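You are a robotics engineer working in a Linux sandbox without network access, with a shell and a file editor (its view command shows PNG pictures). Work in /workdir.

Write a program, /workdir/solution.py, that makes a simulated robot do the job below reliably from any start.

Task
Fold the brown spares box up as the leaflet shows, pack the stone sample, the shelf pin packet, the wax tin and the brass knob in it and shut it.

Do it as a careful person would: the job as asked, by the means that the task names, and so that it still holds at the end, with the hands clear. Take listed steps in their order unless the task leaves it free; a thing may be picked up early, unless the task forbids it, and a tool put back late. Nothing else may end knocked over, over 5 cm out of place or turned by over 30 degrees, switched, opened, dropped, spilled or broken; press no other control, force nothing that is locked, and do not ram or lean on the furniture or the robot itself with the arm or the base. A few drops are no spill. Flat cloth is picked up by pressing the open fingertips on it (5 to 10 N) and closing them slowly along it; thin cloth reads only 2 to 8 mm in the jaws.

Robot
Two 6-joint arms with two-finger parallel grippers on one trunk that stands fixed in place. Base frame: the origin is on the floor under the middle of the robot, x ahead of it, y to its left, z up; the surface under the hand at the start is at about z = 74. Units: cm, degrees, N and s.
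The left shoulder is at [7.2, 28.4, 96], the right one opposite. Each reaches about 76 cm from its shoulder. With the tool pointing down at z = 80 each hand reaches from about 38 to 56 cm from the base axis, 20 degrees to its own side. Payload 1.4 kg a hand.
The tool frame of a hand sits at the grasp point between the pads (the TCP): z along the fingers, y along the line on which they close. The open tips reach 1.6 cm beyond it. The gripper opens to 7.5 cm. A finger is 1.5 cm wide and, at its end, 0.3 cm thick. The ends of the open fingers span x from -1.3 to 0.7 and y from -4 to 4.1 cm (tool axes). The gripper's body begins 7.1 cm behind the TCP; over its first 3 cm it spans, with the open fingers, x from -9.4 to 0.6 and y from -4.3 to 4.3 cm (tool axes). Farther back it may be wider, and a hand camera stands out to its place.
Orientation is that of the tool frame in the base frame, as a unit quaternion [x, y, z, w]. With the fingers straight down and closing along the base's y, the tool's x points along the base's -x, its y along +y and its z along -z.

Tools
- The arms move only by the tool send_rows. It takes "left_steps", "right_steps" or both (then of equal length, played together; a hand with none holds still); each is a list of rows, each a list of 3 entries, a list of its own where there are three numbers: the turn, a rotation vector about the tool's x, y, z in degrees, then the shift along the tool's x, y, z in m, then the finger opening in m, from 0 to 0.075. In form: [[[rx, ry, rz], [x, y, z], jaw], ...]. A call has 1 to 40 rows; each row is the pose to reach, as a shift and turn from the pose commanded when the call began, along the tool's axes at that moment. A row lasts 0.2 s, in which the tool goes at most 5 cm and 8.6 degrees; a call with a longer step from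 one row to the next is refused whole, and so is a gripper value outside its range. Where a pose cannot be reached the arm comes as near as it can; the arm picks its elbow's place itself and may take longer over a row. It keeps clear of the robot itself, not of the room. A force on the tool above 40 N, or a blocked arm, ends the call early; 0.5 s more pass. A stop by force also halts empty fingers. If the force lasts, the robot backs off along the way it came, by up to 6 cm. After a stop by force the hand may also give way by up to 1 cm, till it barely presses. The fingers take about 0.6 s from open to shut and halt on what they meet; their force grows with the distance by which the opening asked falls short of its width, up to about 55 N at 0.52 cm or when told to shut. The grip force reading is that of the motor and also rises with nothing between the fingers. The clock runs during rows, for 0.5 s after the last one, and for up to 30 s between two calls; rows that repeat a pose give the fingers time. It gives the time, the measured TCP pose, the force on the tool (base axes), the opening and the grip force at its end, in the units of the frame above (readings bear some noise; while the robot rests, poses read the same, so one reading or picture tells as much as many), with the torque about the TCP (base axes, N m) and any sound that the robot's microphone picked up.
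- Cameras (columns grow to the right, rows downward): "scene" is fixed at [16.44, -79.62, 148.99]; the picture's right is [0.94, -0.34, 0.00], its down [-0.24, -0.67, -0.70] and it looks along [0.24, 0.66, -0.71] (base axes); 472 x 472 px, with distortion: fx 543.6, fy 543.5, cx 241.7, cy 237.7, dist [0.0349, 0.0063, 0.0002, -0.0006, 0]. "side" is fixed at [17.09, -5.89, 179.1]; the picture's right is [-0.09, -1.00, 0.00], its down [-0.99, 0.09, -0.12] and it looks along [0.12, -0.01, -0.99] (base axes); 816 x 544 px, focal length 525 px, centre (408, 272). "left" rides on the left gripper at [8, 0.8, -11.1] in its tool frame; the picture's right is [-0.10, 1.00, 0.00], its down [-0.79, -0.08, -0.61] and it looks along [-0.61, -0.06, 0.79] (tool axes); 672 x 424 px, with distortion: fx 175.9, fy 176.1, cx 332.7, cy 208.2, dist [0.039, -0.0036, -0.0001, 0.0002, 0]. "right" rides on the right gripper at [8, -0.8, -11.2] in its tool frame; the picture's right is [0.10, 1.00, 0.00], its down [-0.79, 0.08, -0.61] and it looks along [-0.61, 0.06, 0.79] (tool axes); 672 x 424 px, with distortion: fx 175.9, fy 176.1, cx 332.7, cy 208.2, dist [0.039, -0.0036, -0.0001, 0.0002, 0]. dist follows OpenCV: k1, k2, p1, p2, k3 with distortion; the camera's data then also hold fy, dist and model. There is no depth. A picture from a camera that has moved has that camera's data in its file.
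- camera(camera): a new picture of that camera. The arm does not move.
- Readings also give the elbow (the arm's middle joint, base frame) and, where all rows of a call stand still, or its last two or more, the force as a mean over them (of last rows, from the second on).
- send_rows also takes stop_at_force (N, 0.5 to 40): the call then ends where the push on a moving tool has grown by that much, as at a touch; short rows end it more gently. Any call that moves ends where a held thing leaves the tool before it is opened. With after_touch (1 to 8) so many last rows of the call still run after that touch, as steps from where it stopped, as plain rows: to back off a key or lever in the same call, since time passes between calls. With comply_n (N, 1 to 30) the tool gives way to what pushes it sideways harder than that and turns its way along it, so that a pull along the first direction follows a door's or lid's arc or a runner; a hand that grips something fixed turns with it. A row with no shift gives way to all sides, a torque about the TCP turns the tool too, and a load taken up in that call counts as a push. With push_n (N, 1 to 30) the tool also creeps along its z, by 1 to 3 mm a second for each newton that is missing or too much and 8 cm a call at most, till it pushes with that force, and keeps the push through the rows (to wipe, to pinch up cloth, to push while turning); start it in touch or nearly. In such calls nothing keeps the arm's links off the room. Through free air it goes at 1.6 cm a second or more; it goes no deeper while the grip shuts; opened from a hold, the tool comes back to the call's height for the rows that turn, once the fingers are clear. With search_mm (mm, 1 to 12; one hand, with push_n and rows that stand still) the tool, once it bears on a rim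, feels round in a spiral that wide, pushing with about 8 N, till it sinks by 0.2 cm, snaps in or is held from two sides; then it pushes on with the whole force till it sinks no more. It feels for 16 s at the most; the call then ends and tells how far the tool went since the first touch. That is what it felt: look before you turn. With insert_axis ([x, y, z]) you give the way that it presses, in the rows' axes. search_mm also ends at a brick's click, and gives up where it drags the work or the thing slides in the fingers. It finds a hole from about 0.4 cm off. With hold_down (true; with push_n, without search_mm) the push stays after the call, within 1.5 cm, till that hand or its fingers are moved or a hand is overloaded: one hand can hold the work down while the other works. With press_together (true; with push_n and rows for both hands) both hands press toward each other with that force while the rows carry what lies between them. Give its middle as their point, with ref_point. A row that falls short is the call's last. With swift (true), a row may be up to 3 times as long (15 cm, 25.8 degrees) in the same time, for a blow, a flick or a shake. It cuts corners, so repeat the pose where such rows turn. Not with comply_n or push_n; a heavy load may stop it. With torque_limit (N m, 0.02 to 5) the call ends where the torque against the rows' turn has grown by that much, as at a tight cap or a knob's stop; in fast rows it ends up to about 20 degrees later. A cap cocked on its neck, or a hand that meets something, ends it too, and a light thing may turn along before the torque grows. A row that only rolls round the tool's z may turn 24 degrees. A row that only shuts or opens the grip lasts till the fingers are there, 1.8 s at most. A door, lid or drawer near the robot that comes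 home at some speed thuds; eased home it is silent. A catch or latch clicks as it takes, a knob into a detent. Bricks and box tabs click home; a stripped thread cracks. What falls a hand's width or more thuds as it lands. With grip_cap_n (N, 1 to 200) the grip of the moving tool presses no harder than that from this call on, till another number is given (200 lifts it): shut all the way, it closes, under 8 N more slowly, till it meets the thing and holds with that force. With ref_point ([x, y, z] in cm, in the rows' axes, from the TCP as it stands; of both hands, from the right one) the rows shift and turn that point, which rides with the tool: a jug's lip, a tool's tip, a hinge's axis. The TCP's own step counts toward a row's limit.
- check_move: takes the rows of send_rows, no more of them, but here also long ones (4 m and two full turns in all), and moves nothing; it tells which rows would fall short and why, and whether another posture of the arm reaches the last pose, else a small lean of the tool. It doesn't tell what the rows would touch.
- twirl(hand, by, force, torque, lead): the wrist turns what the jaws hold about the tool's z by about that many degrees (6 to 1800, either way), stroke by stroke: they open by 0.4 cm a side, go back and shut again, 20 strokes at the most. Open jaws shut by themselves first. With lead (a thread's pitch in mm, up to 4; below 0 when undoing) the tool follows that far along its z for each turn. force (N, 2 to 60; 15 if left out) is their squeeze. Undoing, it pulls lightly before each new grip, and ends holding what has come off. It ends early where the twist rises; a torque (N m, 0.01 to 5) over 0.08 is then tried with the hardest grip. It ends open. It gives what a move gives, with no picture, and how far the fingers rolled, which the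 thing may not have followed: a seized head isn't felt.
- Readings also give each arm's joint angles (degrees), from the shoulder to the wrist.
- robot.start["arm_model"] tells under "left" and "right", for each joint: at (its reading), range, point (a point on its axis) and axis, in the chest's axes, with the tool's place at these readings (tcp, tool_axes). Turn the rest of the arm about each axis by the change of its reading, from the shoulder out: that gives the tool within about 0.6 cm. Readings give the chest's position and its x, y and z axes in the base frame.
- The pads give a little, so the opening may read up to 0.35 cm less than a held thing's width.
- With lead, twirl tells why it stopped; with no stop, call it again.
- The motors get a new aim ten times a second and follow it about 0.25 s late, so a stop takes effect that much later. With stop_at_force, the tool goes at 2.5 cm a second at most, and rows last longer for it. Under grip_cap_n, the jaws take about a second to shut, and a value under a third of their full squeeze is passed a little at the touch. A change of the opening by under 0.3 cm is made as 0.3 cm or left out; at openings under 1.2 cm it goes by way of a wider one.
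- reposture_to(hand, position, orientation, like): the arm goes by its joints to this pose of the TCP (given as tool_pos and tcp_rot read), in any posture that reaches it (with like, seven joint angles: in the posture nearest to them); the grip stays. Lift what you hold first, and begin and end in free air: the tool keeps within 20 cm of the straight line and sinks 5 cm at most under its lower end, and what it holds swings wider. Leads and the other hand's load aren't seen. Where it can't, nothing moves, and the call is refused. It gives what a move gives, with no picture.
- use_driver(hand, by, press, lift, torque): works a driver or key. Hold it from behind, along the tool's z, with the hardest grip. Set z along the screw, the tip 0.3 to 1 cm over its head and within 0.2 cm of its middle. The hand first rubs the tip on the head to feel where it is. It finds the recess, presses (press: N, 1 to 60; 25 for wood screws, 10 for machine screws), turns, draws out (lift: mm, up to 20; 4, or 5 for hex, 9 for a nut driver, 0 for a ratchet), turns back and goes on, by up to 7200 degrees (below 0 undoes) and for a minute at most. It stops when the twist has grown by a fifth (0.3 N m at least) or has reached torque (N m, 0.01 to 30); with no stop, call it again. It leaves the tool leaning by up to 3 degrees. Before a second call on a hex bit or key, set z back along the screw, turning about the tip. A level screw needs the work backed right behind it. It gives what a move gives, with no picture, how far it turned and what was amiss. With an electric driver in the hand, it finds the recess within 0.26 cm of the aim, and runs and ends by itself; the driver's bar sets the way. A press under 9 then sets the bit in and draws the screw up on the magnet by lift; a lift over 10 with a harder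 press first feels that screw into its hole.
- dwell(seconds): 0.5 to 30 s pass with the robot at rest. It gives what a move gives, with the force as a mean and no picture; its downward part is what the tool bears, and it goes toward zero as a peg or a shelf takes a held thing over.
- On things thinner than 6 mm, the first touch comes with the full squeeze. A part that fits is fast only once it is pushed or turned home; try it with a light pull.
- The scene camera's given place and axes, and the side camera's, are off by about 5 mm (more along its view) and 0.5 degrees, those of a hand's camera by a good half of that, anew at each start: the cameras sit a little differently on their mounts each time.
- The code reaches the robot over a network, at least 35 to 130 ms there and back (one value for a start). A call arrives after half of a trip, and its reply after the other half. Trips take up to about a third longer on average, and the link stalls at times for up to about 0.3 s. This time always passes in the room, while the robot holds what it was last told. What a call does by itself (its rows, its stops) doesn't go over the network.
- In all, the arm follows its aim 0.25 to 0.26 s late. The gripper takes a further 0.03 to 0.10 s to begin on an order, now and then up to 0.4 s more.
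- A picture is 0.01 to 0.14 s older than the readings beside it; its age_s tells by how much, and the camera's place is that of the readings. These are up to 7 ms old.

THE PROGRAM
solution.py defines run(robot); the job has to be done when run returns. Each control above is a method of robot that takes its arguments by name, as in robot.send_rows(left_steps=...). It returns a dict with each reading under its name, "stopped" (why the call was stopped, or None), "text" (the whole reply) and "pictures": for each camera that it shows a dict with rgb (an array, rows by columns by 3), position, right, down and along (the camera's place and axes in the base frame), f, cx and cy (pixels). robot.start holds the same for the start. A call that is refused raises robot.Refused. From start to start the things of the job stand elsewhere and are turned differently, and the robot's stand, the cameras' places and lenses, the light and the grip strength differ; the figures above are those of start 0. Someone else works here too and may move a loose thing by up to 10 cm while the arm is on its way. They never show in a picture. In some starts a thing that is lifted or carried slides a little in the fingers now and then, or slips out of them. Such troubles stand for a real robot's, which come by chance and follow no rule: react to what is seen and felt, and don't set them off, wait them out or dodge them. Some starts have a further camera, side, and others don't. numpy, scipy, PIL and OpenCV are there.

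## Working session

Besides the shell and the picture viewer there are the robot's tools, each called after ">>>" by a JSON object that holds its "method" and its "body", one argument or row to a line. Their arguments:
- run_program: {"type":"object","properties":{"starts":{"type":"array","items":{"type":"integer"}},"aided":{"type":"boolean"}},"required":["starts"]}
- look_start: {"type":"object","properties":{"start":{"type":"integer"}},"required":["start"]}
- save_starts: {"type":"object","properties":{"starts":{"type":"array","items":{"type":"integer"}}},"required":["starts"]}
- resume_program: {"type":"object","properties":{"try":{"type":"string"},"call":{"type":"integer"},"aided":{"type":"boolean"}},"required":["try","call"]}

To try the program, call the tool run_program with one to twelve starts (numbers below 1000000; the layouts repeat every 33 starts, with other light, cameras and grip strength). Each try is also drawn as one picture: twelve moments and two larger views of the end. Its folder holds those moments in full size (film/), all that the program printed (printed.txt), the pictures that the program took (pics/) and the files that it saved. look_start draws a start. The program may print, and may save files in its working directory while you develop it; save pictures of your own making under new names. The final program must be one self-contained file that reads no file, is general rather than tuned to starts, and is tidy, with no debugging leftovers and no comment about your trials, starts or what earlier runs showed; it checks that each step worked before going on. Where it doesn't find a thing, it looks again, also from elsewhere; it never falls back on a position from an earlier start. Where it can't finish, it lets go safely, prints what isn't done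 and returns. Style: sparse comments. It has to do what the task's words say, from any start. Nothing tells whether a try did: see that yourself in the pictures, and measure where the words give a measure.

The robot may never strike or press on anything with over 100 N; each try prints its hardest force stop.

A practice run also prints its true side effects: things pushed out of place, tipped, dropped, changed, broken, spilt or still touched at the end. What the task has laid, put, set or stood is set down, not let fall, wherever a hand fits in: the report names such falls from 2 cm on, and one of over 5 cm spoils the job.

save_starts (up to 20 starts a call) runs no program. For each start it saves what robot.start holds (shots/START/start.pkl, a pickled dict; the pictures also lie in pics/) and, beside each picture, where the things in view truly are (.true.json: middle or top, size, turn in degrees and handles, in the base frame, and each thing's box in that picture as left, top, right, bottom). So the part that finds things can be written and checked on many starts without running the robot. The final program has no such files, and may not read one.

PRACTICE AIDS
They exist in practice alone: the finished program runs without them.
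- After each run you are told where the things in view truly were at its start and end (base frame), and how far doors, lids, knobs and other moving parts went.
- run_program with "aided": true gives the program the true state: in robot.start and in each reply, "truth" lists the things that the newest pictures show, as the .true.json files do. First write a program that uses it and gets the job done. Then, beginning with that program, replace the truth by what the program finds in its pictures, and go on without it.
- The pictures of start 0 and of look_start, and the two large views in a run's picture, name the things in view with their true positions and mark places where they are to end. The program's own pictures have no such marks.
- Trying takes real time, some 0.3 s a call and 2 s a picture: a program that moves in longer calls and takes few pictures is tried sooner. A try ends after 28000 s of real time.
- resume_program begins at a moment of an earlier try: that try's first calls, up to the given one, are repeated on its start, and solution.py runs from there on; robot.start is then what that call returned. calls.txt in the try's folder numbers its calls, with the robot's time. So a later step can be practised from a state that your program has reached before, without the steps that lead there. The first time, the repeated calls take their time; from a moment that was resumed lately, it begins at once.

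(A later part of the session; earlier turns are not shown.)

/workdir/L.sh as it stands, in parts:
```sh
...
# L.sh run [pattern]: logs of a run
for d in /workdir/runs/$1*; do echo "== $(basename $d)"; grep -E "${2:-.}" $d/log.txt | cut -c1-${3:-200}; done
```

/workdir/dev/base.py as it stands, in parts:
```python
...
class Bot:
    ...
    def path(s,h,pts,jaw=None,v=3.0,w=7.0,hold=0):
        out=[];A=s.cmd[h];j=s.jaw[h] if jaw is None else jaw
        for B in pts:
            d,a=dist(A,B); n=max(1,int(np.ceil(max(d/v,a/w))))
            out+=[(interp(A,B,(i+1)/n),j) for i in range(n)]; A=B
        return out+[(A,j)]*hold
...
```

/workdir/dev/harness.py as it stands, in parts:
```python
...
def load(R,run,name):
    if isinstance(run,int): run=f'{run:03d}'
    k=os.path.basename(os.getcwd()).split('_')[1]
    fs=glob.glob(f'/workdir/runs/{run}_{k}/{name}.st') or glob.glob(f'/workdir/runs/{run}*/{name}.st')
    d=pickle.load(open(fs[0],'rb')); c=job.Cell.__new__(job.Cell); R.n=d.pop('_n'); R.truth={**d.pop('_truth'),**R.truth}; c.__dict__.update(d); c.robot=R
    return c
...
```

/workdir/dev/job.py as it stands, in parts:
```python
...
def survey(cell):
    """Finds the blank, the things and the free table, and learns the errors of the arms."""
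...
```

>>> {"method": "run_program", "body": {
  "starts": [24,0,1,2,19],
  "aided": true
}}

```text
start 24: the program ran to its end; ended at 594 s after 329 calls; force stops 0; side effects: none; picture: runs/058_start24/film.png
truly, at the start (base frame, cm): brown spares box middle [30.8, 6.3, 74.1], turned -73.0 degrees; stone sample middle [45.1, 35.0, 74.9], turned 160.0 degrees; brown spares box inside top [30.9, 6.3, 74.2], turned -73.0 degrees; shelf pin packet middle [25.0, 40.8, 74.9], turned -128.0 degrees; wax tin middle [31.4, -22.9, 74.9], turned 50.0 degrees; brass knob middle [30.6, -11.6, 75.0], turned 65.0 degrees; brown spares box right front ear middle [25.2, -8.7, 74.1], turned to -0.0 degrees (shut 90.0, open 0.0); brown spares box right side middle [34.5, -5.9, 74.1], turned to 0.0 degrees (shut 90.0, open 0.0); brown spares box front wall middle [21.6, 3.5, 74.1], turned to -0.0 degrees (shut 90.0, open 0.0); brown spares box left back ear middle [36.2, 21.1, 74.1], turned to 0.0 degrees (shut 90.0, open 0.0); brown spares box wall top middle [18.9, 2.7, 74.1], turned to -0.0 degrees (shut 90.0, open 0.0); brown spares box inner wall middle [16.2, 1.9, 74.1], turned to -0.0 degrees (shut 90.0, open 0.0); brown spares box left side middle [27.1, 18.4, 74.1], turned to 0.0 degrees (shut 90.0, open 0.0); brown spares box left lid wing middle [45.7, 23.0, 74.1], turned to 0.0 degrees (shut 90.0, open 0.0); brown spares box right back ear middle [43.5, -3.1, 74.1], turned to 0.0 degrees (shut 90.0, open 0.0); brown spares box back wall middle [40.0, 9.0, 74.1], turned to -0.0 degrees (shut 90.0, open 0.0)
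truly, at the end (base frame, cm): brown spares box middle [34.5, -0.7, 74.1], turned -91.0 degrees; stone sample middle [45.1, 35.0, 74.9], turned 160.0 degrees; brown spares box inside top [34.7, -0.7, 74.2], turned -91.0 degrees; shelf pin packet middle [25.0, 40.8, 74.9], turned -128.0 degrees; wax tin middle [38.9, -30.1, 74.9], turned 40.0 degrees; brass knob middle [28.8, -26.1, 75.0], turned 26.0 degrees; brown spares box right side middle [34.4, -11.0, 76.7], turned to 84.0 degrees (shut 90.0, open 0.0); brown spares box left side middle [34.7, 9.6, 76.7], turned to 87.4 degrees (shut 90.0, open 0.0); brown spares box right front ear middle [24.9, -11.7, 76.6], turned to -16.5 degrees (shut 90.0, open 0.0); brown spares box left front ear middle [25.2, 10.5, 76.6], turned to -17.4 degrees (shut 90.0, open 0.0); brown spares box right back ear middle [42.2, -8.5, 76.9], turned to 68.5 degrees (shut 90.0, open 0.0); brown spares box left back ear middle [41.6, 6.7, 76.8], turned to 84.7 degrees (shut 90.0, open 0.0); brown spares box right lid wing middle [53.5, -12.6, 74.1], turned to 0.3 degrees (shut 90.0, open 0.0); brown spares box left lid wing middle [53.8, 10.9, 74.1], turned to 0.4 degrees (shut 90.0, open 0.0); brown spares box front wall middle [25.0, -0.5, 74.1], turned to 0.3 degrees (shut 90.0, open 0.0); brown spares box back wall middle [44.1, -0.8, 74.1], turned to -0.0 degrees (shut 90.0, open 0.0)
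truly, parts that move: brown spares box right front ear turns from 90 (shut) to 0 (open) degrees: -0 at the start, -37.5 to -0 on the way, -16.5 at the end; brown spares box right side turns from 90 (shut) to 0 (open) degrees: 0 at the start, -0.1 to 152.2 on the way, 84 at the end; brown spares box front wall turns from 90 (shut) to 0 (open) degrees: -0 at the start, -0 to 3 on the way, 0.3 at the end; brown spares box left back ear turns from 90 (shut) to 0 (open) degrees: 0 at the start, -39.5 to 146.6 on the way, 84.7 at the end; brown spares box wall top turns from 90 (shut) to 0 (open) degrees: -0 at the start, -0 to 1.3 on the way, 1.1 at the end; brown spares box inner wall turns from 90 (shut) to 0 (open) degrees: -0 at the start, -0 to 1.3 on the way, 1 at the end; brown spares box left side turns from 90 (shut) to 0 (open) degrees: 0 at the start, 0 to 152.7 on the way, 87.4 at the end; brown spares box left lid wing turns from 90 (shut) to 0 (open) degrees: 0 at the start, 0 to 0.4 on the way, 0.4 at the end
FAILED Trouble('the left front ear does not stay folded')

start 0: the program ran to its end; ended at 128 s after 78 calls; force stops 0; side effects: none; picture: runs/058_start0/film.png
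truly, at the start (base frame, cm): brown spares box middle [30.5, -16.8, 74.1], turned 107.0 degrees; stone sample middle [25.6, 16.1, 74.9], turned -72.0 degrees; brown spares box inside top [30.4, -16.9, 74.2], turned 107.0 degrees; shelf pin packet middle [36.7, 17.0, 74.9], turned -148.0 degrees; wax tin middle [26.1, -44.2, 74.9], turned -1.0 degrees; brass knob middle [48.4, -36.7, 75.0], turned -47.0 degrees; brown spares box right side middle [26.8, -4.7, 74.1], turned to 0.0 degrees (shut 90.0, open 0.0); brown spares box left back ear middle [25.1, -31.7, 74.1], turned to 0.0 degrees (shut 90.0, open 0.0); brown spares box left side middle [34.2, -29.0, 74.1], turned to -0.0 degrees (shut 90.0, open 0.0); brown spares box right front ear middle [36.0, -1.9, 74.1], turned to -0.0 degrees (shut 90.0, open 0.0); brown spares box right back ear middle [17.7, -7.5, 74.1], turned to 0.0 degrees (shut 90.0, open 0.0); brown spares box back wall middle [21.4, -19.6, 74.1], turned to -0.0 degrees (shut 90.0, open 0.0); brown spares box left lid wing middle [15.7, -33.7, 74.1], turned to 0.0 degrees (shut 90.0, open 0.0); brown spares box left front ear middle [43.5, -26.1, 74.1], turned to -0.0 degrees (shut 90.0, open 0.0); brown spares box lid middle [12.6, -22.3, 74.1], turned to -0.0 degrees (shut 90.0, open 0.0); brown spares box front wall middle [39.7, -14.0, 74.1], turned to -0.0 degrees (shut 90.0, open 0.0)
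truly, at the end (base frame, cm): brown spares box middle [28.4, 4.0, 74.1], turned 155.0 degrees; stone sample middle [45.6, 34.0, 74.9], turned -89.0 degrees; brown spares box inside top [28.4, 3.9, 74.2], turned 155.0 degrees; shelf pin packet middle [35.8, 31.8, 74.9], turned -90.0 degrees; wax tin middle [26.1, -44.2, 74.9], turned -1.0 degrees; brass knob middle [48.4, -36.7, 75.0], turned -47.0 degrees; brown spares box inner wall middle [34.7, 17.9, 74.1], turned to -0.0 degrees (shut 90.0, open 0.0); brown spares box left lid wing middle [31.1, -18.2, 74.1], turned to 0.0 degrees (shut 90.0, open 0.0); brown spares box wall top middle [33.6, 15.3, 74.1], turned to 0.3 degrees (shut 90.0, open 0.0); brown spares box front wall middle [32.4, 12.8, 74.1], turned to -0.0 degrees (shut 90.0, open 0.0); brown spares box right front ear middle [20.9, 18.1, 74.1], turned to 0.0 degrees (shut 90.0, open 0.0); brown spares box left back ear middle [36.0, -9.9, 74.1], turned to 0.1 degrees (shut 90.0, open 0.0); brown spares box lid flap middle [16.9, -21.0, 74.1], turned to 0.0 degrees (shut 90.0, open 0.0); brown spares box lid middle [20.6, -13.0, 74.1], turned to 0.0 degrees (shut 90.0, open 0.0); brown spares box left front ear middle [44.0, 7.5, 74.1], turned to 0.0 degrees (shut 90.0, open 0.0); brown spares box right side middle [16.9, 9.4, 74.1], turned to 0.0 degrees (shut 90.0, open 0.0)
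truly, parts that move: brown spares box right side turns from 90 (shut) to 0 (open) degrees: 0 at the start, 0 to 0.1 on the way, 0 at the end; brown spares box left back ear turns from 90 (shut) to 0 (open) degrees: 0 at the start, 0 to 0.1 on the way, 0.1 at the end; brown spares box left side turns from 90 (shut) to 0 (open) degrees: -0 at the start, -0 to -0 on the way, 0 at the end; brown spares box right front ear turns from 90 (shut) to 0 (open) degrees: -0 at the start, -0.1 to -0 on the way, 0 at the end; brown spares box right back ear turns from 90 (shut) to 0 (open) degrees: 0 at the start, 0 to 0 on the way, 0 at the end; brown spares box back wall turns from 90 (shut) to 0 (open) degrees: -0 at the start, -0 to -0 on the way, -0 at the end; brown spares box left lid wing turns from 90 (shut) to 0 (open) degrees: 0 at the start, 0 to 0 on the way, 0 at the end; brown spares box left front ear turns from 90 (shut) to 0 (open) degrees: -0 at the start, -0 to -0 on the way, 0 at the end
FAILED Unreachable('the right hand would meet the robot at [26.7 -5

start 1: the program ran to its end; ended at 1184 s after 633 calls; force stops 0; side effects: none; picture: runs/058_start1/film.png
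truly, at the start (base frame, cm): brown spares box middle [45.0, -5.5, 74.1], turned -120.0 degrees; stone sample middle [37.7, 17.5, 74.9], turned -106.0 degrees; brown spares box inside top [45.1, -5.6, 74.2], turned -120.0 degrees; shelf pin packet middle [60.1, 21.4, 74.9], turned -70.0 degrees; wax tin middle [29.5, -21.4, 74.9], turned -5.0 degrees; brass knob middle [57.2, -24.1, 75.2], turned 150.0 degrees; brown spares box inner wall middle [31.9, 2.1, 74.1], turned to -0.0 degrees (shut 90.0, open 0.0); brown spares box wall top middle [34.3, 0.7, 74.1], turned to -0.0 degrees (shut 90.0, open 0.0); brown spares box left front ear middle [43.1, 10.3, 74.1], turned to -0.0 degrees (shut 90.0, open 0.0); brown spares box right front ear middle [30.3, -11.6, 74.1], turned to 0.0 degrees (shut 90.0, open 0.0); brown spares box front wall middle [36.8, -0.7, 74.1], turned to -0.0 degrees (shut 90.0, open 0.0); brown spares box right side middle [38.6, -16.5, 74.1], turned to 0.0 degrees (shut 90.0, open 0.0); brown spares box left side middle [51.4, 5.5, 74.1], turned to -0.0 degrees (shut 90.0, open 0.0); brown spares box right back ear middle [46.9, -21.3, 74.1], turned to 0.0 degrees (shut 90.0, open 0.0); brown spares box back wall middle [53.3, -10.3, 74.1], turned to -0.0 degrees (shut 90.0, open 0.0); brown spares box left back ear middle [59.6, 0.6, 74.1], turned to 0.0 degrees (shut 90.0, open 0.0)
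truly, at the end (base frame, cm): brown spares box middle [38.7, -0.1, 74.1], turned -91.0 degrees; stone sample middle [41.1, 4.9, 75.1], turned 179.0 degrees; brown spares box inside top [38.8, -0.1, 74.2], turned -91.0 degrees; shelf pin packet middle [35.2, 5.4, 75.1], turned -92.0 degrees; wax tin middle [40.7, -5.4, 75.1], turned 54.0 degrees; brass knob middle [35.7, -5.4, 75.2], turned -100.0 degrees; brown spares box left lid wing middle [38.9, 9.4, 77.0], turned to 95.9 degrees (shut 90.0, open 0.0); brown spares box left side middle [38.8, 10.0, 76.7], turned to 89.4 degrees (shut 90.0, open 0.0); brown spares box right lid wing middle [38.6, -9.7, 77.0], turned to 95.3 degrees (shut 90.0, open 0.0); brown spares box right side middle [38.5, -10.2, 76.7], turned to 89.4 degrees (shut 90.0, open 0.0); brown spares box left front ear middle [32.1, 7.2, 76.7], turned to 89.6 degrees (shut 90.0, open 0.0); brown spares box right front ear middle [31.8, -7.2, 76.7], turned to 89.6 degrees (shut 90.0, open 0.0); brown spares box wall top middle [31.9, 0.0, 79.3], turned to 89.8 degrees (shut 90.0, open 0.0); brown spares box lid middle [39.0, -0.1, 79.0], turned to 92.6 degrees (shut 90.0, open 0.0); brown spares box left back ear middle [45.5, 7.1, 76.7], turned to 89.6 degrees (shut 90.0, open 0.0); brown spares box right back ear middle [45.3, -7.6, 76.7], turned to 89.6 degrees (shut 90.0, open 0.0)
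truly, parts that move: brown spares box inner wall turns from 90 (shut) to 0 (open) degrees: -0 at the start, -0 to 103.3 on the way, 89.5 at the end; brown spares box wall top turns from 90 (shut) to 0 (open) degrees: -0 at the start, -0 to 138.5 on the way, 89.8 at the end; brown spares box left front ear turns from 90 (shut) to 0 (open) degrees: -0 at the start, -51.2 to 144.8 on the way, 89.6 at the end; brown spares box right front ear turns from 90 (shut) to 0 (open) degrees: 0 at the start, -47.3 to 145.6 on the way, 89.6 at the end; brown spares box front wall turns from 90 (shut) to 0 (open) degrees: -0 at the start, -0 to 90.5 on the way, 89.5 at the end; brown spares box right side turns from 90 (shut) to 0 (open) degrees: 0 at the start, -0.1 to 154.5 on the way, 89.4 at the end; brown spares box left side turns from 90 (shut) to 0 (open) degrees: -0 at the start, -0 to 155.4 on the way, 89.4 at the end; brown spares box right back ear turns from 90 (shut) to 0 (open) degrees: 0 at the start, -47.2 to 146 on the way, 89.6 at the end

start 2: the program ran to its end; ended at 694 s after 357 calls; force stops 0; side effects: none; picture: runs/058_start2/film.png
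truly, at the start (base frame, cm): brown spares box middle [33.7, -2.0, 74.1], turned -67.0 degrees; stone sample middle [24.9, 32.1, 74.9], turned -149.0 degrees; brown spares box inside top [33.8, -1.9, 74.2], turned -67.0 degrees; shelf pin packet middle [33.9, 22.7, 74.9], turned -46.0 degrees; wax tin middle [45.9, -25.1, 74.9], turned -108.0 degrees; brass knob middle [25.8, -20.3, 75.0], turned -27.0 degrees; brown spares box right front ear middle [29.7, -17.4, 74.1], turned to -0.0 degrees (shut 90.0, open 0.0); brown spares box right side middle [38.6, -13.7, 74.1], turned to -0.0 degrees (shut 90.0, open 0.0); brown spares box front wall middle [24.9, -5.7, 74.1], turned to 0.0 degrees (shut 90.0, open 0.0); brown spares box left side middle [28.8, 9.7, 74.1], turned to 0.0 degrees (shut 90.0, open 0.0); brown spares box wall top middle [22.3, -6.8, 74.1], turned to -0.0 degrees (shut 90.0, open 0.0); brown spares box left front ear middle [19.9, 6.0, 74.1], turned to 0.0 degrees (shut 90.0, open 0.0); brown spares box inner wall middle [19.7, -7.9, 74.1], turned to -0.0 degrees (shut 90.0, open 0.0); brown spares box left back ear middle [37.6, 13.4, 74.1], turned to 0.0 degrees (shut 90.0, open 0.0); brown spares box right back ear middle [47.4, -10.0, 74.1], turned to 0.0 degrees (shut 90.0, open 0.0); brown spares box back wall middle [42.6, 1.7, 74.1], turned to -0.0 degrees (shut 90.0, open 0.0)
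truly, at the end (base frame, cm): brown spares box middle [30.3, 8.1, 74.1], turned -54.0 degrees; stone sample middle [24.9, 32.1, 74.9], turned -149.0 degrees; brown spares box inside top [30.4, 8.2, 74.2], turned -54.0 degrees; shelf pin packet middle [38.2, 29.7, 74.9], turned -1.0 degrees; wax tin middle [39.2, -29.9, 74.9], turned -114.0 degrees; brass knob middle [28.5, -26.0, 75.0], turned -53.0 degrees; brown spares box left lid wing middle [34.0, 22.7, 84.9], turned to 92.7 degrees (shut 90.0, open 0.0); brown spares box lid flap middle [43.5, 17.6, 92.1], turned to 7.1 degrees (shut 90.0, open 0.0); brown spares box lid middle [41.0, 15.8, 83.8], turned to 23.9 degrees (shut 90.0, open 0.0); brown spares box left back ear middle [31.6, 18.0, 76.6], turned to 88.7 degrees (shut 90.0, open 0.0); brown spares box left side middle [24.4, 16.3, 76.7], turned to 91.5 degrees (shut 90.0, open 0.0); brown spares box back wall middle [37.5, 13.3, 75.9], turned to 44.1 degrees (shut 90.0, open 0.0); brown spares box right lid wing middle [45.2, 7.1, 84.9], turned to 95.7 degrees (shut 90.0, open 0.0); brown spares box left front ear middle [20.7, 10.0, 76.6], turned to 89.6 degrees (shut 90.0, open 0.0); brown spares box right back ear middle [40.0, 6.2, 76.6], turned to 88.7 degrees (shut 90.0, open 0.0); brown spares box wall top middle [24.8, 4.2, 79.3], turned to 89.5 degrees (shut 90.0, open 0.0)
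truly, parts that move: brown spares box right front ear turns from 90 (shut) to 0 (open) degrees: -0 at the start, -27.7 to 145.6 on the way, 89.6 at the end; brown spares box right side turns from 90 (shut) to 0 (open) degrees: -0 at the start, -0.1 to 150.1 on the way, 89.2 at the end; brown spares box front wall turns from 90 (shut) to 0 (open) degrees: 0 at the start, 0 to 90.5 on the way, 89.5 at the end; brown spares box left side turns from 90 (shut) to 0 (open) degrees: 0 at the start, -0.1 to 150.2 on the way, 91.5 at the end; brown spares box wall top turns from 90 (shut) to 0 (open) degrees: -0 at the start, -0 to 139.1 on the way, 89.5 at the end; brown spares box left front ear turns from 90 (shut) to 0 (open) degrees: 0 at the start, -27.7 to 145.6 on the way, 89.6 at the end; brown spares box inner wall turns from 90 (shut) to 0 (open) degrees: -0 at the start, -0 to 100.4 on the way, 89.7 at the end; brown spares box left back ear turns from 90 (shut) to 0 (open) degrees: 0 at the start, -27.7 to 146.3 on the way, 88.7 at the end
FAILED Trouble('a move was stopped: stopped in row 18 (left hand):

start 19: the program ran to its end; ended at 1172 s after 649 calls; force stops 0; side effects: none; picture: runs/058_start19/film.png
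truly, at the start (base frame, cm): brown spares box middle [37.6, -1.3, 74.1], turned -105.0 degrees; stone sample middle [29.5, 30.1, 74.9], turned -86.0 degrees; brown spares box inside top [37.7, -1.4, 74.2], turned -105.0 degrees; shelf pin packet middle [42.8, 22.3, 74.9], turned -89.0 degrees; wax tin middle [43.4, -35.6, 74.9], turned -105.0 degrees; brass knob middle [28.2, -22.6, 75.0], turned -46.0 degrees; brown spares box right side middle [34.2, -13.6, 74.1], turned to 0.0 degrees (shut 90.0, open 0.0); brown spares box right back ear middle [43.4, -16.1, 74.1], turned to 0.0 degrees (shut 90.0, open 0.0); brown spares box right front ear middle [24.9, -11.0, 74.1], turned to -0.0 degrees (shut 90.0, open 0.0); brown spares box left front ear middle [31.7, 13.5, 74.1], turned to -0.0 degrees (shut 90.0, open 0.0); brown spares box left side middle [41.0, 10.9, 74.1], turned to 0.0 degrees (shut 90.0, open 0.0); brown spares box right lid wing middle [52.9, -17.7, 74.1], turned to 0.0 degrees (shut 90.0, open 0.0); brown spares box back wall middle [46.8, -3.9, 74.1], turned to -0.0 degrees (shut 90.0, open 0.0); brown spares box wall top middle [25.6, 2.0, 74.1], turned to -0.0 degrees (shut 90.0, open 0.0); brown spares box front wall middle [28.4, 1.2, 74.1], turned to -0.0 degrees (shut 90.0, open 0.0); brown spares box inner wall middle [22.9, 2.7, 74.1], turned to -0.0 degrees (shut 90.0, open 0.0)
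truly, at the end (base frame, cm): brown spares box middle [32.2, -6.3, 74.1], turned -49.0 degrees; stone sample middle [31.4, -0.5, 75.1], turned -142.0 degrees; brown spares box inside top [32.3, -6.2, 74.2], turned -49.0 degrees; shelf pin packet middle [27.1, -3.9, 75.1], turned -50.0 degrees; wax tin middle [37.7, -8.3, 75.1], turned 42.0 degrees; brass knob middle [33.8, -12.2, 75.2], turned -31.0 degrees; brown spares box right front ear middle [32.0, -16.1, 76.7], turned to 89.6 degrees (shut 90.0, open 0.0); brown spares box right side middle [38.9, -13.9, 76.7], turned to 89.9 degrees (shut 90.0, open 0.0); brown spares box wall top middle [27.2, -10.8, 79.3], turned to 92.5 degrees (shut 90.0, open 0.0); brown spares box right lid wing middle [43.9, -8.9, 84.6], turned to 93.4 degrees (shut 90.0, open 0.0); brown spares box left lid wing middle [31.2, 5.5, 84.6], turned to 95.5 degrees (shut 90.0, open 0.0); brown spares box front wall middle [27.0, -10.9, 76.7], turned to 89.5 degrees (shut 90.0, open 0.0); brown spares box inner wall middle [27.4, -10.6, 76.7], turned to 86.7 degrees (shut 90.0, open 0.0); brown spares box lid flap middle [36.6, -2.5, 92.0], turned to 55.6 degrees (shut 90.0, open 0.0); brown spares box right back ear middle [42.2, -7.3, 76.7], turned to 87.7 degrees (shut 90.0, open 0.0); brown spares box lid middle [39.0, -0.3, 84.6], turned to 49.7 degrees (shut 90.0, open 0.0)
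truly, parts that move: brown spares box right side turns from 90 (shut) to 0 (open) degrees: 0 at the start, -0.1 to 150.6 on the way, 89.9 at the end; brown spares box right back ear turns from 90 (shut) to 0 (open) degrees: 0 at the start, -29.5 to 146.3 on the way, 87.7 at the end; brown spares box right front ear turns from 90 (shut) to 0 (open) degrees: -0 at the start, -29.6 to 146 on the way, 89.6 at the end; brown spares box left front ear turns from 90 (shut) to 0 (open) degrees: -0 at the start, -60.1 to 145.3 on the way, 89.6 at the end; brown spares box left side turns from 90 (shut) to 0 (open) degrees: 0 at the start, -0.1 to 157.8 on the way, 89.6 at the end; brown spares box right lid wing turns from 90 (shut) to 0 (open) degrees: 0 at the start, 0 to 162.7 on the way, 93.4 at the end; brown spares box back wall turns from 90 (shut) to 0 (open) degrees: -0 at the start, -2.1 to 90.5 on the way, 50.9 at the end; brown spares box wall top turns from 90 (shut) to 0 (open) degrees: -0 at the start, -0 to 136.4 on the way, 92.5 at the end
FAILED Trouble('the back does not stay folded')
```

```bash
cd /workdir; cat > B.sh <<'E'
#!/bin/sh
# B.sh run: brief summary
for d in /workdir/runs/$1*; do echo "== $(basename $d)"; awk '/^STATE/{printf "%s:%s ", $2, $4; s=1; next} /TROUBLE|>>|<-|^END/{ if ($0 ~ /click/) {printf "(click) "; next}; if (s) print ""; s=0; print substr($0,1,170)}' $d/log.txt; done
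E
chmod +x B.sh; ./B.sh 058
```

```text
== 058_start0
survey:16 clear:43 
TROUBLE lay it out: the right hand would meet the robot at [26.7 -5.1 73.5]
TROUBLE lay it out: the right hand would meet the robot at [26.7 -5.1 73.5]
solve:318 <- plan:770 <- plan:43 <- move_both:777 <- move_both:52 <- drag:1223 <- lay_out:1241 <- carry_out:1897 Unreachable('the right hand would meet the robot at [26.7
fail:75 
END t 127 real 182 calls 78
== 058_start1
survey:16 clear:74 lay:164 close:184 sideR:291 sideL:322 room:322 earsL:349 earsR:376 tip:390 crease:412 (click) roll:458 back:475 up:485 wingL:500 wingR:515 flap:537 stone:552 pin:567 wax:582 brass:597 shut:633 
END t 1184 real 2085 calls 633
== 058_start19
survey:16 clear:43 lay:133 close:153 sideR:179 sideL:196 room:196 earsL:223 earsR:264 tip:278 crease:300 
   >> stopped in row 3 (left hand): the held thing left the tool; the commanded pose is now the measured one
(click) roll:331 back:348 up:358 wingL:373 wingR:388 flap:410 stone:425 pin:440 wax:455 brass:470 
TROUBLE the lid jams
TROUBLE the right hand would meet the robot at [25.  -5.6 82. ]
TROUBLE the right hand cannot reach [ 29.5 -18.6  85. ]
TROUBLE the right hand cannot reach [ 33.6 -19.   83.9]
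TROUBLE shut the lid: the back does not stay folded
fold_till:1517 <- shut:1836 <- carry_out:1897 Trouble('the back does not stay folded')
fail:646 
END t 1171 real 2128 calls 649
== 058_start2
survey:16 clear:56 lay:83 close:103 sideR:120 sideL:137 room:137 earsL:164 earsR:191 tip:205 crease:227 (click) roll:289 back:306 up:316 wingL:331 wingR:346 
   >> stops so far: 1
   >> stopped in row 18 (left hand): the arm was blocked; the commanded pose is now the measured one
TROUBLE fold the flap: a move was stopped: stopped in row 18 (left hand): the arm was blocked; the commanded pose is now the measured one
   >> stops so far: 1
   >> stops so far: 1
   >> stops so far: 1
   >> stops so far: 1
   >> stops so far: 1
   >> stops so far: 1
move_both:791 <- move_both:52 <- move:803 <- crease_hinge:1675 <- put_flap_in:1726 <- carry_out:1897 Trouble('a move was stopped: stopped in row 18 (left hand): the arm w
fail:354 
END t 694 real 1341 calls 357
== 058_start24
survey:16 clear:43 lay:61 close:81 sideR:98 sideL:115 room:155 
TROUBLE the left hand would meet the robot at [24.2 11.1 79.1]
TROUBLE the left hand would meet the robot at [24.8 11.5 79.1]
TROUBLE the left hand would meet the robot at [25.  11.3 79.1]
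TROUBLE the left hand would meet the robot at [25.1 11.3 79.1]
TROUBLE the left hand would meet the robot at [24.7 11.3 79.1]
TROUBLE fold the left ears in: the left front ear does not stay folded
fold_till:1517 <- put_ears_in:1528 <- carry_out:1897 Trouble('the left front ear does not stay folded')
fail:326 
END t 594 real 932 calls 329
```

```bash
cd /workdir; for k in 1 19 24 0; do echo "== $k $(python3 -c "
import sys,pickle; sys.path.insert(0,'dev'); import harness
d=pickle.load(open('runs/058_start$k/survey.st','rb')); print(round(d['limit'],1), d['place'][0,3].round(1))")"; grep -E 'SEEN (lay_out|survey|close)' runs/058_start$k/log.txt | cut -d' ' -f1,4-6 | tr '\n' ';'; echo; done; sed -n '/STATE sideL/,$p' runs/058_start24/log.txt | grep -E 'keep_in|SEEN|STATE' | head -16 | cut -c1-190
```

```text
== 1 74.3 39.2
16 44.8,-5.3,-29.7 err -0.3,0.0,0.3;83 39.5,-0.4,-7.1 err -0.3,0.2,0.9;92 39.6,-0.5,-6.2 err -0.3,0.2,0.8;101 39.6,-0.5,-6.0 err -0.3,0.1,1.0;110 39.5,-0.4,-5.9 err -0.3,0.1,1.1;119 39.5,-0.5,-5.4 err -0.4,0.2,0.6;128 39.5,-0.5,-5.2 err -0.3,0.2,0.8;137 39.5,-0.5,-5.0 err -0.3,0.1,1.0;146 39.4,-0.5,-4.9 err -0.3,0.1,0.1;155 39.4,-0.5,-4.7 err -0.3,0.1,0.3;164 39.4,-0.5,-4.3 err -0.3,0.1,0.7;184 39.4,-0.4,-4.4 err -0.3,0.1,0.6;193 39.5,-0.4,-4.3 err -0.2,0.2,0.7;202 39.5,-0.4,-4.2 err -0.2,0.2,0.8;211 39.5,-0.4,-4.1 err -0.2,0.2,0.9;220 39.5,-0.4,-4.1 err -0.2,0.2,0.9;229 39.5,-0.4,-4.1 err -0.2,0.2,0.9;238 39.5,-0.4,-4.1 err -0.2,0.2,0.9;247 39.5,-0.4,-4.1 err -0.2,0.2,0.9;256 39.5,-0.3,-4.0 err -0.2,0.2,1.0;265 39.5,-0.4,-4.0 err -0.2,0.2,1.0;274 39.5,-0.4,-4.0 err -0.2,0.2,1.0;
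== 19 69.2 39.2
16 37.0,-1.5,-15.4 err -0.6,-0.3,-0.4;52 37.6,-1.8,-12.9 err -0.5,-0.3,0.1;61 38.4,-1.0,-6.1 err -0.5,-0.3,-0.1;70 38.5,-1.0,-5.7 err -0.5,-0.2,0.3;79 38.6,-0.9,-5.2 err -0.5,-0.3,-0.2;88 38.6,-0.8,-4.9 err -0.5,-0.2,0.1;97 38.6,-0.8,-4.7 err -0.4,-0.2,0.3;106 38.7,-0.7,-4.0 err -0.4,-0.2,-0.0;115 38.7,-0.7,-4.0 err -0.5,-0.2,0.0;124 38.8,-0.7,-3.9 err -0.5,-0.2,0.1;133 38.8,-0.7,-3.7 err -0.5,-0.2,0.3;153 38.9,-0.7,-3.8 err -0.4,-0.3,0.2;162 39.0,-0.6,-3.1 err -0.4,-0.2,-0.1;
== 24 63.1 33.2
16 29.8,6.3,16.9 err -0.9,0.3,-0.1;52 33.0,1.0,3.8 err -0.9,0.3,-0.2;61 33.1,0.4,2.9 err -0.9,0.2,-0.1;81 33.1,0.3,3.0 err -0.9,0.2,0.0;
== 0 61.5 31.7
16 29.9,-16.7,-163.3 err 0.5,-0.3,-0.3;52 41.5,3.2,-125.4 err 0.2,-0.2,-0.4;61 28.1,4.3,-114.9 err -0.1,-0.4,0.1;
STATE sideL call 115 t 196 | 33.8,0.2,3 RFE:-16 RS:89 LBE:-17 LS:89 RBE:-16 LFE:-18
135 SEEN fold_till:1514 33.0,0.4,2.9 err -0.8,0.2,-0.1 sup 585/606 LBE:84[85](28/31) LS:87[86](79/90) RS:89[89](95/97)
155 SEEN fold_till:1514 33.3,-0.5,2.5 err -0.8,0.2,0.5 sup 617/638 RBE:85[85](27/29) LS:88[88](81/88) RS:85[86](92/94)
155 SEEN room 33.3,-0.5,2.5 err -0.8,0.2,0.5
STATE room call 155 t 290 | 34.1,-0.7,2 RFE:-16 RS:86 LBE:85 LS:88 RBE:85 LFE:-17
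156 keep_in_place:1338 R 2.4,-10.7,10.2 e0.7,0.2,-0.2 w4.83 F[-3 -1  0] | 34.1,-0.7,2 
157 keep_in_place:1338 R 0.1,-10.2,2.5 e0.1,0.1,-0.1 w0.10 F[4 0 3] | 34.2,-0.8,2 
158 keep_in_place:1339 R 0.3,-10.3,8.3 e-0.6,-0.0,-0.1 w0.10 F[3 1 0] | 34.9,-0.8,2 t22 front:3 back:-2
159 keep_in_place:1341 R 0.1,-10.3,2.6 e0.1,-0.1,0.0 w0.10 F[-3 -1  1] | 40.0,-0.4,0 front:1 back:12
160 keep_in_place:1342 R -0.0,-10.2,2.5 e-0.0,0.1,-0.0 w0.10 F[5 1 4] | 39.8,-0.4,0 
161 keep_in_place:1343 R -0.1,-10.2,2.5 e-0.1,0.1,-0.0 w3.00 F[0 0 1] | 38.5,0.0,-1 t2 RBE:77 back:7
162 keep_in_place:1343 R 1.9,-10.8,10.1 e0.2,-0.0,-0.3 w3.00 F[ 1  0 -2] | 34.2,-0.4,1 RBE:68 back:-0
169 SEEN keep_in_place:1344 33.4,-0.3,1.5 err -0.8,0.1,0.5 sup 529/571 back:1[-0](24/25) lid:-0[0](11/11)
181 SEEN fold_till:1513 33.3,-0.5,1.2 err -1.0,0.2,0.2 sup 203/215 LBE:81[85](3/3) LFE:-19[-17](22/24) LS:89[88](25/28) RS:80[84](29/29)
188 SEEN fold_till:1514 33.4,-0.5,1.1 err -0.9,0.2,0.1 sup 597/639 LBE:84[85](27/29) LFE:-18[-17](49/53) LS:87[88](86/90) RS:82[84](94/98)
189 keep_in_place:1338 R 2.1,-10.7,10.2 e0.5,0.1,-0.2 w4.00 F[-3 -2  0] | 34.3,-0.7,1 
```

```bash
cd /workdir; sed -n '/STATE roll/,/TROUBLE/p' runs/058_start2/log.txt | tail -12 | cut -c1-200; echo; sed -n '/STATE brass/,/TROUBLE/p' runs/058_start19/log.txt | cut -c1-200 | head -24
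```

```text
338 fold_wing:1654 R 7.3,-6.9,13.3 e-0.7,-0.3,-0.5 w0.00 F[-4 -1 -1] | 35.2,0.2,0 lid:11 RW:155
339 fold_wing:1655 R 7.9,-6.7,13.7 e-0.2,-0.0,-0.2 w0.00 F[-6 -1 -2] | 35.3,0.2,0 RW:165
340 wait 4 | 35.3,0.2,0 
341 fold_wing:1658 R 3.8,-15.8,17.3 e0.2,-0.0,-0.1 w0.00 F[ 0  0 -1] | 35.4,0.2,0 RW:96
346 SEEN check_lid:1624 34.7,0.1,-0.3 err -0.7,-0.1,-0.3 sup 266/294 back:79[81](12/14) lid:11[10](5/5) RW:98[96](38/39)
346 SEEN wingR 34.7,0.1,-0.3 err -0.7,-0.1,-0.3
STATE wingR call 346 t 674 | 35.4,0.2,0 RFE:90 RS:89 front:90 LS:89 top:90 LFE:90 inner:90 LBE:89 RBE:89 back:81 LW:97 lid:10 RW:96
347 crease_hinge:1674 L 7.3,5.7,15.8 e-0.1,0.2,0.2 w0.11 F[-4  1  0] | 39.0,0.1,0 t2 
   >> stops so far: 1
   >> stopped in row 18 (left hand): the arm was blocked; the commanded pose is now the measured one
348 crease_hinge:1675 L -0.7,4.6,15.0 e0.0,0.0,0.0 w0.11 F[ 0 -1  2] | 44.6,-1.6,0 t30 LS:92 LW:103 lid:44 RW:102 flap:2
TROUBLE fold the flap: a move was stopped: stopped in row 18 (left hand): the arm was blocked; the commanded pose is now the measured one

STATE brass call 470 t 902 | 39.0,0.4,-1 RS:90 RBE:87 RFE:90 LFE:90 LS:90 RW:94 back:36 top:89 front:90 inner:90 LBE:87 lid:28 LW:96 flap:64
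477 SEEN look_at_lid:1707 38.7,0.1,-1.1 err -0.3,-0.3,-0.1 sup 501/581 back:35[36](28/35) lid:30[28](28/29) flap:62[64](46/48) LW:98[96](38/39) RW:96[94](46/51)
478 push_lid_shut:1809 L 19.4,16.0,13.4 e-0.0,-0.0,0.1 w0.60 F[1 0 1] R -8.6,-17.9,12.6 e-0.6,0.1,0.6 w0.53 F[2 0 0] | 39.0,0.4,-1 
479 push_lid_shut:1810 L 19.4,5.5,13.5 e-0.0,-0.0,0.2 w0.00 F[-6  2 -1] | 39.0,0.4,-1 
480 push_lid_shut:1811 L 0.9,4.5,9.8 e0.2,-0.0,0.1 w0.00 F[4 0 0] | 39.0,0.4,-1 back:90 LBE:90 lid:57
483 SEEN push_lid_shut:1813 38.7,0.0,-1.3 err -0.3,-0.4,-0.3 sup 67/81 lid:58[57](5/5)
484 push_lid_shut:1815 L 1.0,4.4,9.7 e0.3,-0.1,0.2 w0.00 F[-3  1  0] | 39.0,0.4,-1 
485 push_lid_shut:1816 L 0.6,4.5,9.5 e-0.1,0.0,-0.1 w0.00 F[ 4 -1 -1] | 39.0,0.4,-1 lid:60
486 push_lid_shut:1818 R -9.9,2.1,8.5 e-0.3,0.1,0.5 w3.31 F[-2 -2  1] | 39.0,0.4,-1 
487 push_lid_shut:1821 R -8.5,1.8,7.9 e-0.2,-0.2,-0.1 w1.37 F[-1 -1  1] | 39.0,0.4,-1 flap:69
488 push_lid_shut:1821 R -6.9,2.1,7.3 e0.1,0.1,0.1 w0.00 F[-3 -3  2] | 39.0,0.4,-1 flap:83
489 push_lid_shut:1821 R -5.7,2.1,6.7 e-0.1,0.1,0.1 w0.00 F[-3 -2  1] | 39.0,0.4,-1 flap:101
490 push_lid_shut:1822 R -5.6,2.1,6.7 e-0.0,0.1,0.1 w0.00 F[-2 -1  1] | 39.0,0.4,-1 
491 push_lid_shut:1823 L 0.6,3.9,7.9 e0.9,-0.6,0.6 w0.00 F[1 0 7] R -6.6,1.7,6.3 e-0.3,-0.3,-0.3 w0.00 F[ 0  1 -2] | 39.0,0.4,-1 lid:70 flap:98
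492 push_lid_shut:1825 R -7.4,-13.7,12.9 e0.6,0.3,0.9 w0.00 F[ 0  0 -2] | 39.0,0.4,-1 
493 push_lid_shut:1826 L 1.7,2.6,7.1 e2.4,-1.9,1.9 w0.00 F[ 2  1 16] | 39.0,0.4,-1 
TROUBLE the lid jams
```

```bash
cd /workdir; sed -n '/the lid jams/,$p' runs/058_start19/log.txt | cut -c1-175 | head -22; echo; sed -n '/STATE clear/,/TROUBLE/p' runs/058_start0/log.txt | grep -v ready | cut -c1-170; grep -E '^ *(34[6-9]) ' runs/058_start2/calls.txt | cut -c1-300; ls runs/058_start2/film
```

```text
TROUBLE the lid jams
494 release:1871 R -8.5,-13.8,12.6 e-0.3,-0.1,-0.1 w2.50 F[2 1 1] | 39.0,0.4,-1 
495 release:1871 L 1.9,2.5,7.0 e-0.0,-0.0,-0.0 w2.47 F[ 5  0 15] | 37.8,0.4,0 
496 retreat:1881 R -5.0,-27.2,18.2 e0.1,-0.1,0.2 w2.50 F[-4 -1 -2] | 37.8,0.4,0 RBE:90
498 retreat:1881 L -8.1,27.1,19.6 e-1.8,0.2,1.6 w2.52 F[ 0  0 -1] | 37.8,0.4,0 RBE:87 LBE:87 flap:64
502 SEEN fold_till:1513 37.6,0.1,-0.5 err -0.2,-0.3,-0.5 sup 115/136 back:40[90](9/10) lid:46[70](1/1) flap:86[64](0/0)
512 SEEN fold_till:1514 37.5,0.1,-0.5 err -0.3,-0.3,-0.5 sup 640/731 back:44[90](46/56) lid:39[38](35/38) flap:62[64](53/60)
513 push_lid_shut:1809 L 14.8,16.2,15.1 e0.2,0.2,-0.1 w0.00 F[-5  0 -1] R -8.1,-18.2,11.8 e-0.1,-0.2,-0.2 w0.00 F[0 0 0] | 37.8,0.4,0 lid:38
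514 push_lid_shut:1810 L 14.7,5.4,15.3 e0.1,-0.1,0.1 w0.00 F[-5  2  0] | 37.8,0.4,0 back:45
515 push_lid_shut:1811 L 1.0,4.4,9.6 e0.3,-0.1,-0.1 w0.00 F[ 3  0 -2] | 34.6,-0.5,9 back:78 LBE:89 lid:51
518 SEEN push_lid_shut:1813 34.2,-1.2,8.3 err -0.5,-0.7,-0.7 sup 84/105 lid:35[51](3/5)
519 push_lid_shut:1815 L 2.7,4.4,8.5 e0.0,-0.1,0.0 w0.00 F[ 4 -2 -1] | 34.6,-0.5,9 back:89 lid:60
520 push_lid_shut:1816 L 2.7,4.4,8.5 e0.1,-0.1,0.0 w0.00 F[ 4 -1 -2] | 34.6,-0.5,9 
520 push_lid_shut:1818 R -4.8,-15.0,10.0 e0.1,0.0,-0.0 w7.49 F[-2  0  1] | 34.6,-0.5,9 
TROUBLE the right hand would meet the robot at [25.  -5.6 82. ]
521 release:1871 R -4.8,-15.0,10.0 e0.0,-0.0,0.0 w7.49 F[-2  0  1] | 34.6,-0.5,9 
522 release:1871 L 2.6,4.5,8.4 e-0.0,0.0,-0.1 w2.50 F[ 3 -1  0] | 34.6,-0.5,9 lid:65
523 retreat:1881 R -4.7,-25.3,18.1 e0.2,-0.0,0.1 w7.49 F[-3  0 -1] | 34.6,-0.5,9 
525 retreat:1881 L 2.9,28.2,18.2 e-0.0,0.0,0.2 w2.50 F[-4  0 -1] | 34.6,-0.5,9 
529 SEEN fold_till:1513 34.2,-0.6,8.7 err -0.5,-0.0,-0.3 sup 132/157 back:39[90](8/10) lid:49[65](2/2) flap:63[64](0/0)
539 SEEN fold_till:1514 34.3,-0.7,8.5 err -0.3,-0.2,-0.5 sup 647/743 back:46[90](49/57) lid:40[39](35/37) flap:62[64](48/51)
540 take_front:1684 R -6.6,-10.6,9.4 e0.0,-0.1,0.0 w4.99 F[-2  1  0] | 34.6,-0.5,9 lid:39

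STATE clear call 43 t 60 | 30.5,-16.8,-163 
44 drag:1222 L -10.8,-10.3,1.3 e0.0,0.1,-0.2 w0.00 F[0 2 0] R 5.3,11.2,1.4 e-0.1,-0.0,-0.1 w0.00 F[0 0 2] | 30.5,-16.8,-163 
45 drag:1223 L -10.4,-10.3,0.7 e0.4,0.1,1.2 w0.00 F[-2 -7 22] R 5.5,11.2,-0.5 e0.1,0.0,0.0 w0.00 F[ 0 -1  3] | 30.5,-16.8,-163 
46 drag:1226 L -17.9,-32.0,0.5 e0.5,0.5,0.5 w0.00 F[-2  2  0] R -19.6,-5.5,-0.4 e0.3,0.0,-0.4 w0.00 F[6 2 8] | 41.7,3.3,-125 
47 drag:1229 L -18.4,-32.5,0.5 e-0.0,-0.0,0.5 w0.00 F[4 0 2] R -19.6,-5.5,-0.4 e0.3,0.0,-0.4 w0.00 F[6 2 6] | 41.8,3.3,-125 
48 drag:1232 L -18.5,-32.0,5.1 e-0.1,0.5,0.1 w0.00 F[ 0  1 -2] R -20.3,-5.7,4.0 e-0.3,-0.1,-1.0 w0.00 F[ 0  0 -1] | 41.8,3.3,-125 
52 SEEN lay_out:1243 41.5,3.2,-125.4 err 0.2,-0.2,-0.4 sup 192/193
53 drag:1222 L -10.8,-2.4,1.6 e0.2,-0.2,0.1 w0.00 F[ 0 -1  1] R 23.1,1.9,1.6 e0.4,-0.2,0.1 w0.00 F[-1  0  1] | 41.8,3.3,-125 
54 drag:1223 L -10.8,-2.2,0.5 e0.3,-0.0,1.0 w0.00 F[-4 -2 19] R 22.7,2.2,-0.3 e0.0,0.0,0.2 w0.00 F[ 0 -1  2] | 41.8,3.3,-125 
55 drag:1226 L -3.0,-15.8,0.3 e-0.1,0.8,0.3 w0.00 F[-4  3  6] R 12.3,13.6,-0.5 e-0.1,-0.2,-0.5 w0.00 F[ 4 -2  1] | 28.4,4.0,-115 
56 drag:1229 L -3.0,-15.9,0.3 e-0.2,0.7,0.3 w0.00 F[-2  4  6] R 12.4,13.7,-0.6 e0.0,-0.1,-0.6 w0.00 F[ 4 -3  1] | 28.4,4.0,-115 
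57 drag:1232 L -3.0,-16.1,5.1 e-0.1,0.5,0.1 w0.00 F[ 0  0 -2] R 11.9,13.6,4.3 e-0.5,-0.2,-0.7 w0.00 F[ 0  0 -2] | 28.4,4.0,-115 
61 SEEN lay_out:1243 28.1,4.3,-114.9 err -0.1,-0.4,0.1 sup 133/133
62 drag:1222 L -8.1,-3.2,1.6 e-0.1,-0.5,0.1 w0.00 F[2 0 1] R 9.6,2.4,1.2 e0.5,-0.2,-0.3 w0.00 F[1 0 0] | 28.4,4.0,-115 
62 drag:1223 L -8.1,-3.2,1.6 e-0.1,-0.5,0.1 w0.00 F[2 0 1] R 9.6,2.4,1.2 e0.5,-0.2,-0.3 w0.00 F[1 0 0] | 28.4,4.0,-115 
TROUBLE lay it out: the right hand would meet the robot at [26.7 -5.1 73.5]
346 674.6 s camera
347 677.0 s send_rows
348 681.7 s send_rows
349 682.7 s send_rows
00_0s.png
01_42s.png
02_82s.png
03_125s.png
04_166s.png
05_245s.png
06_336s.png
07_450s.png
08_500s.png
09_558s.png
10_616s.png
11_694s.png
```

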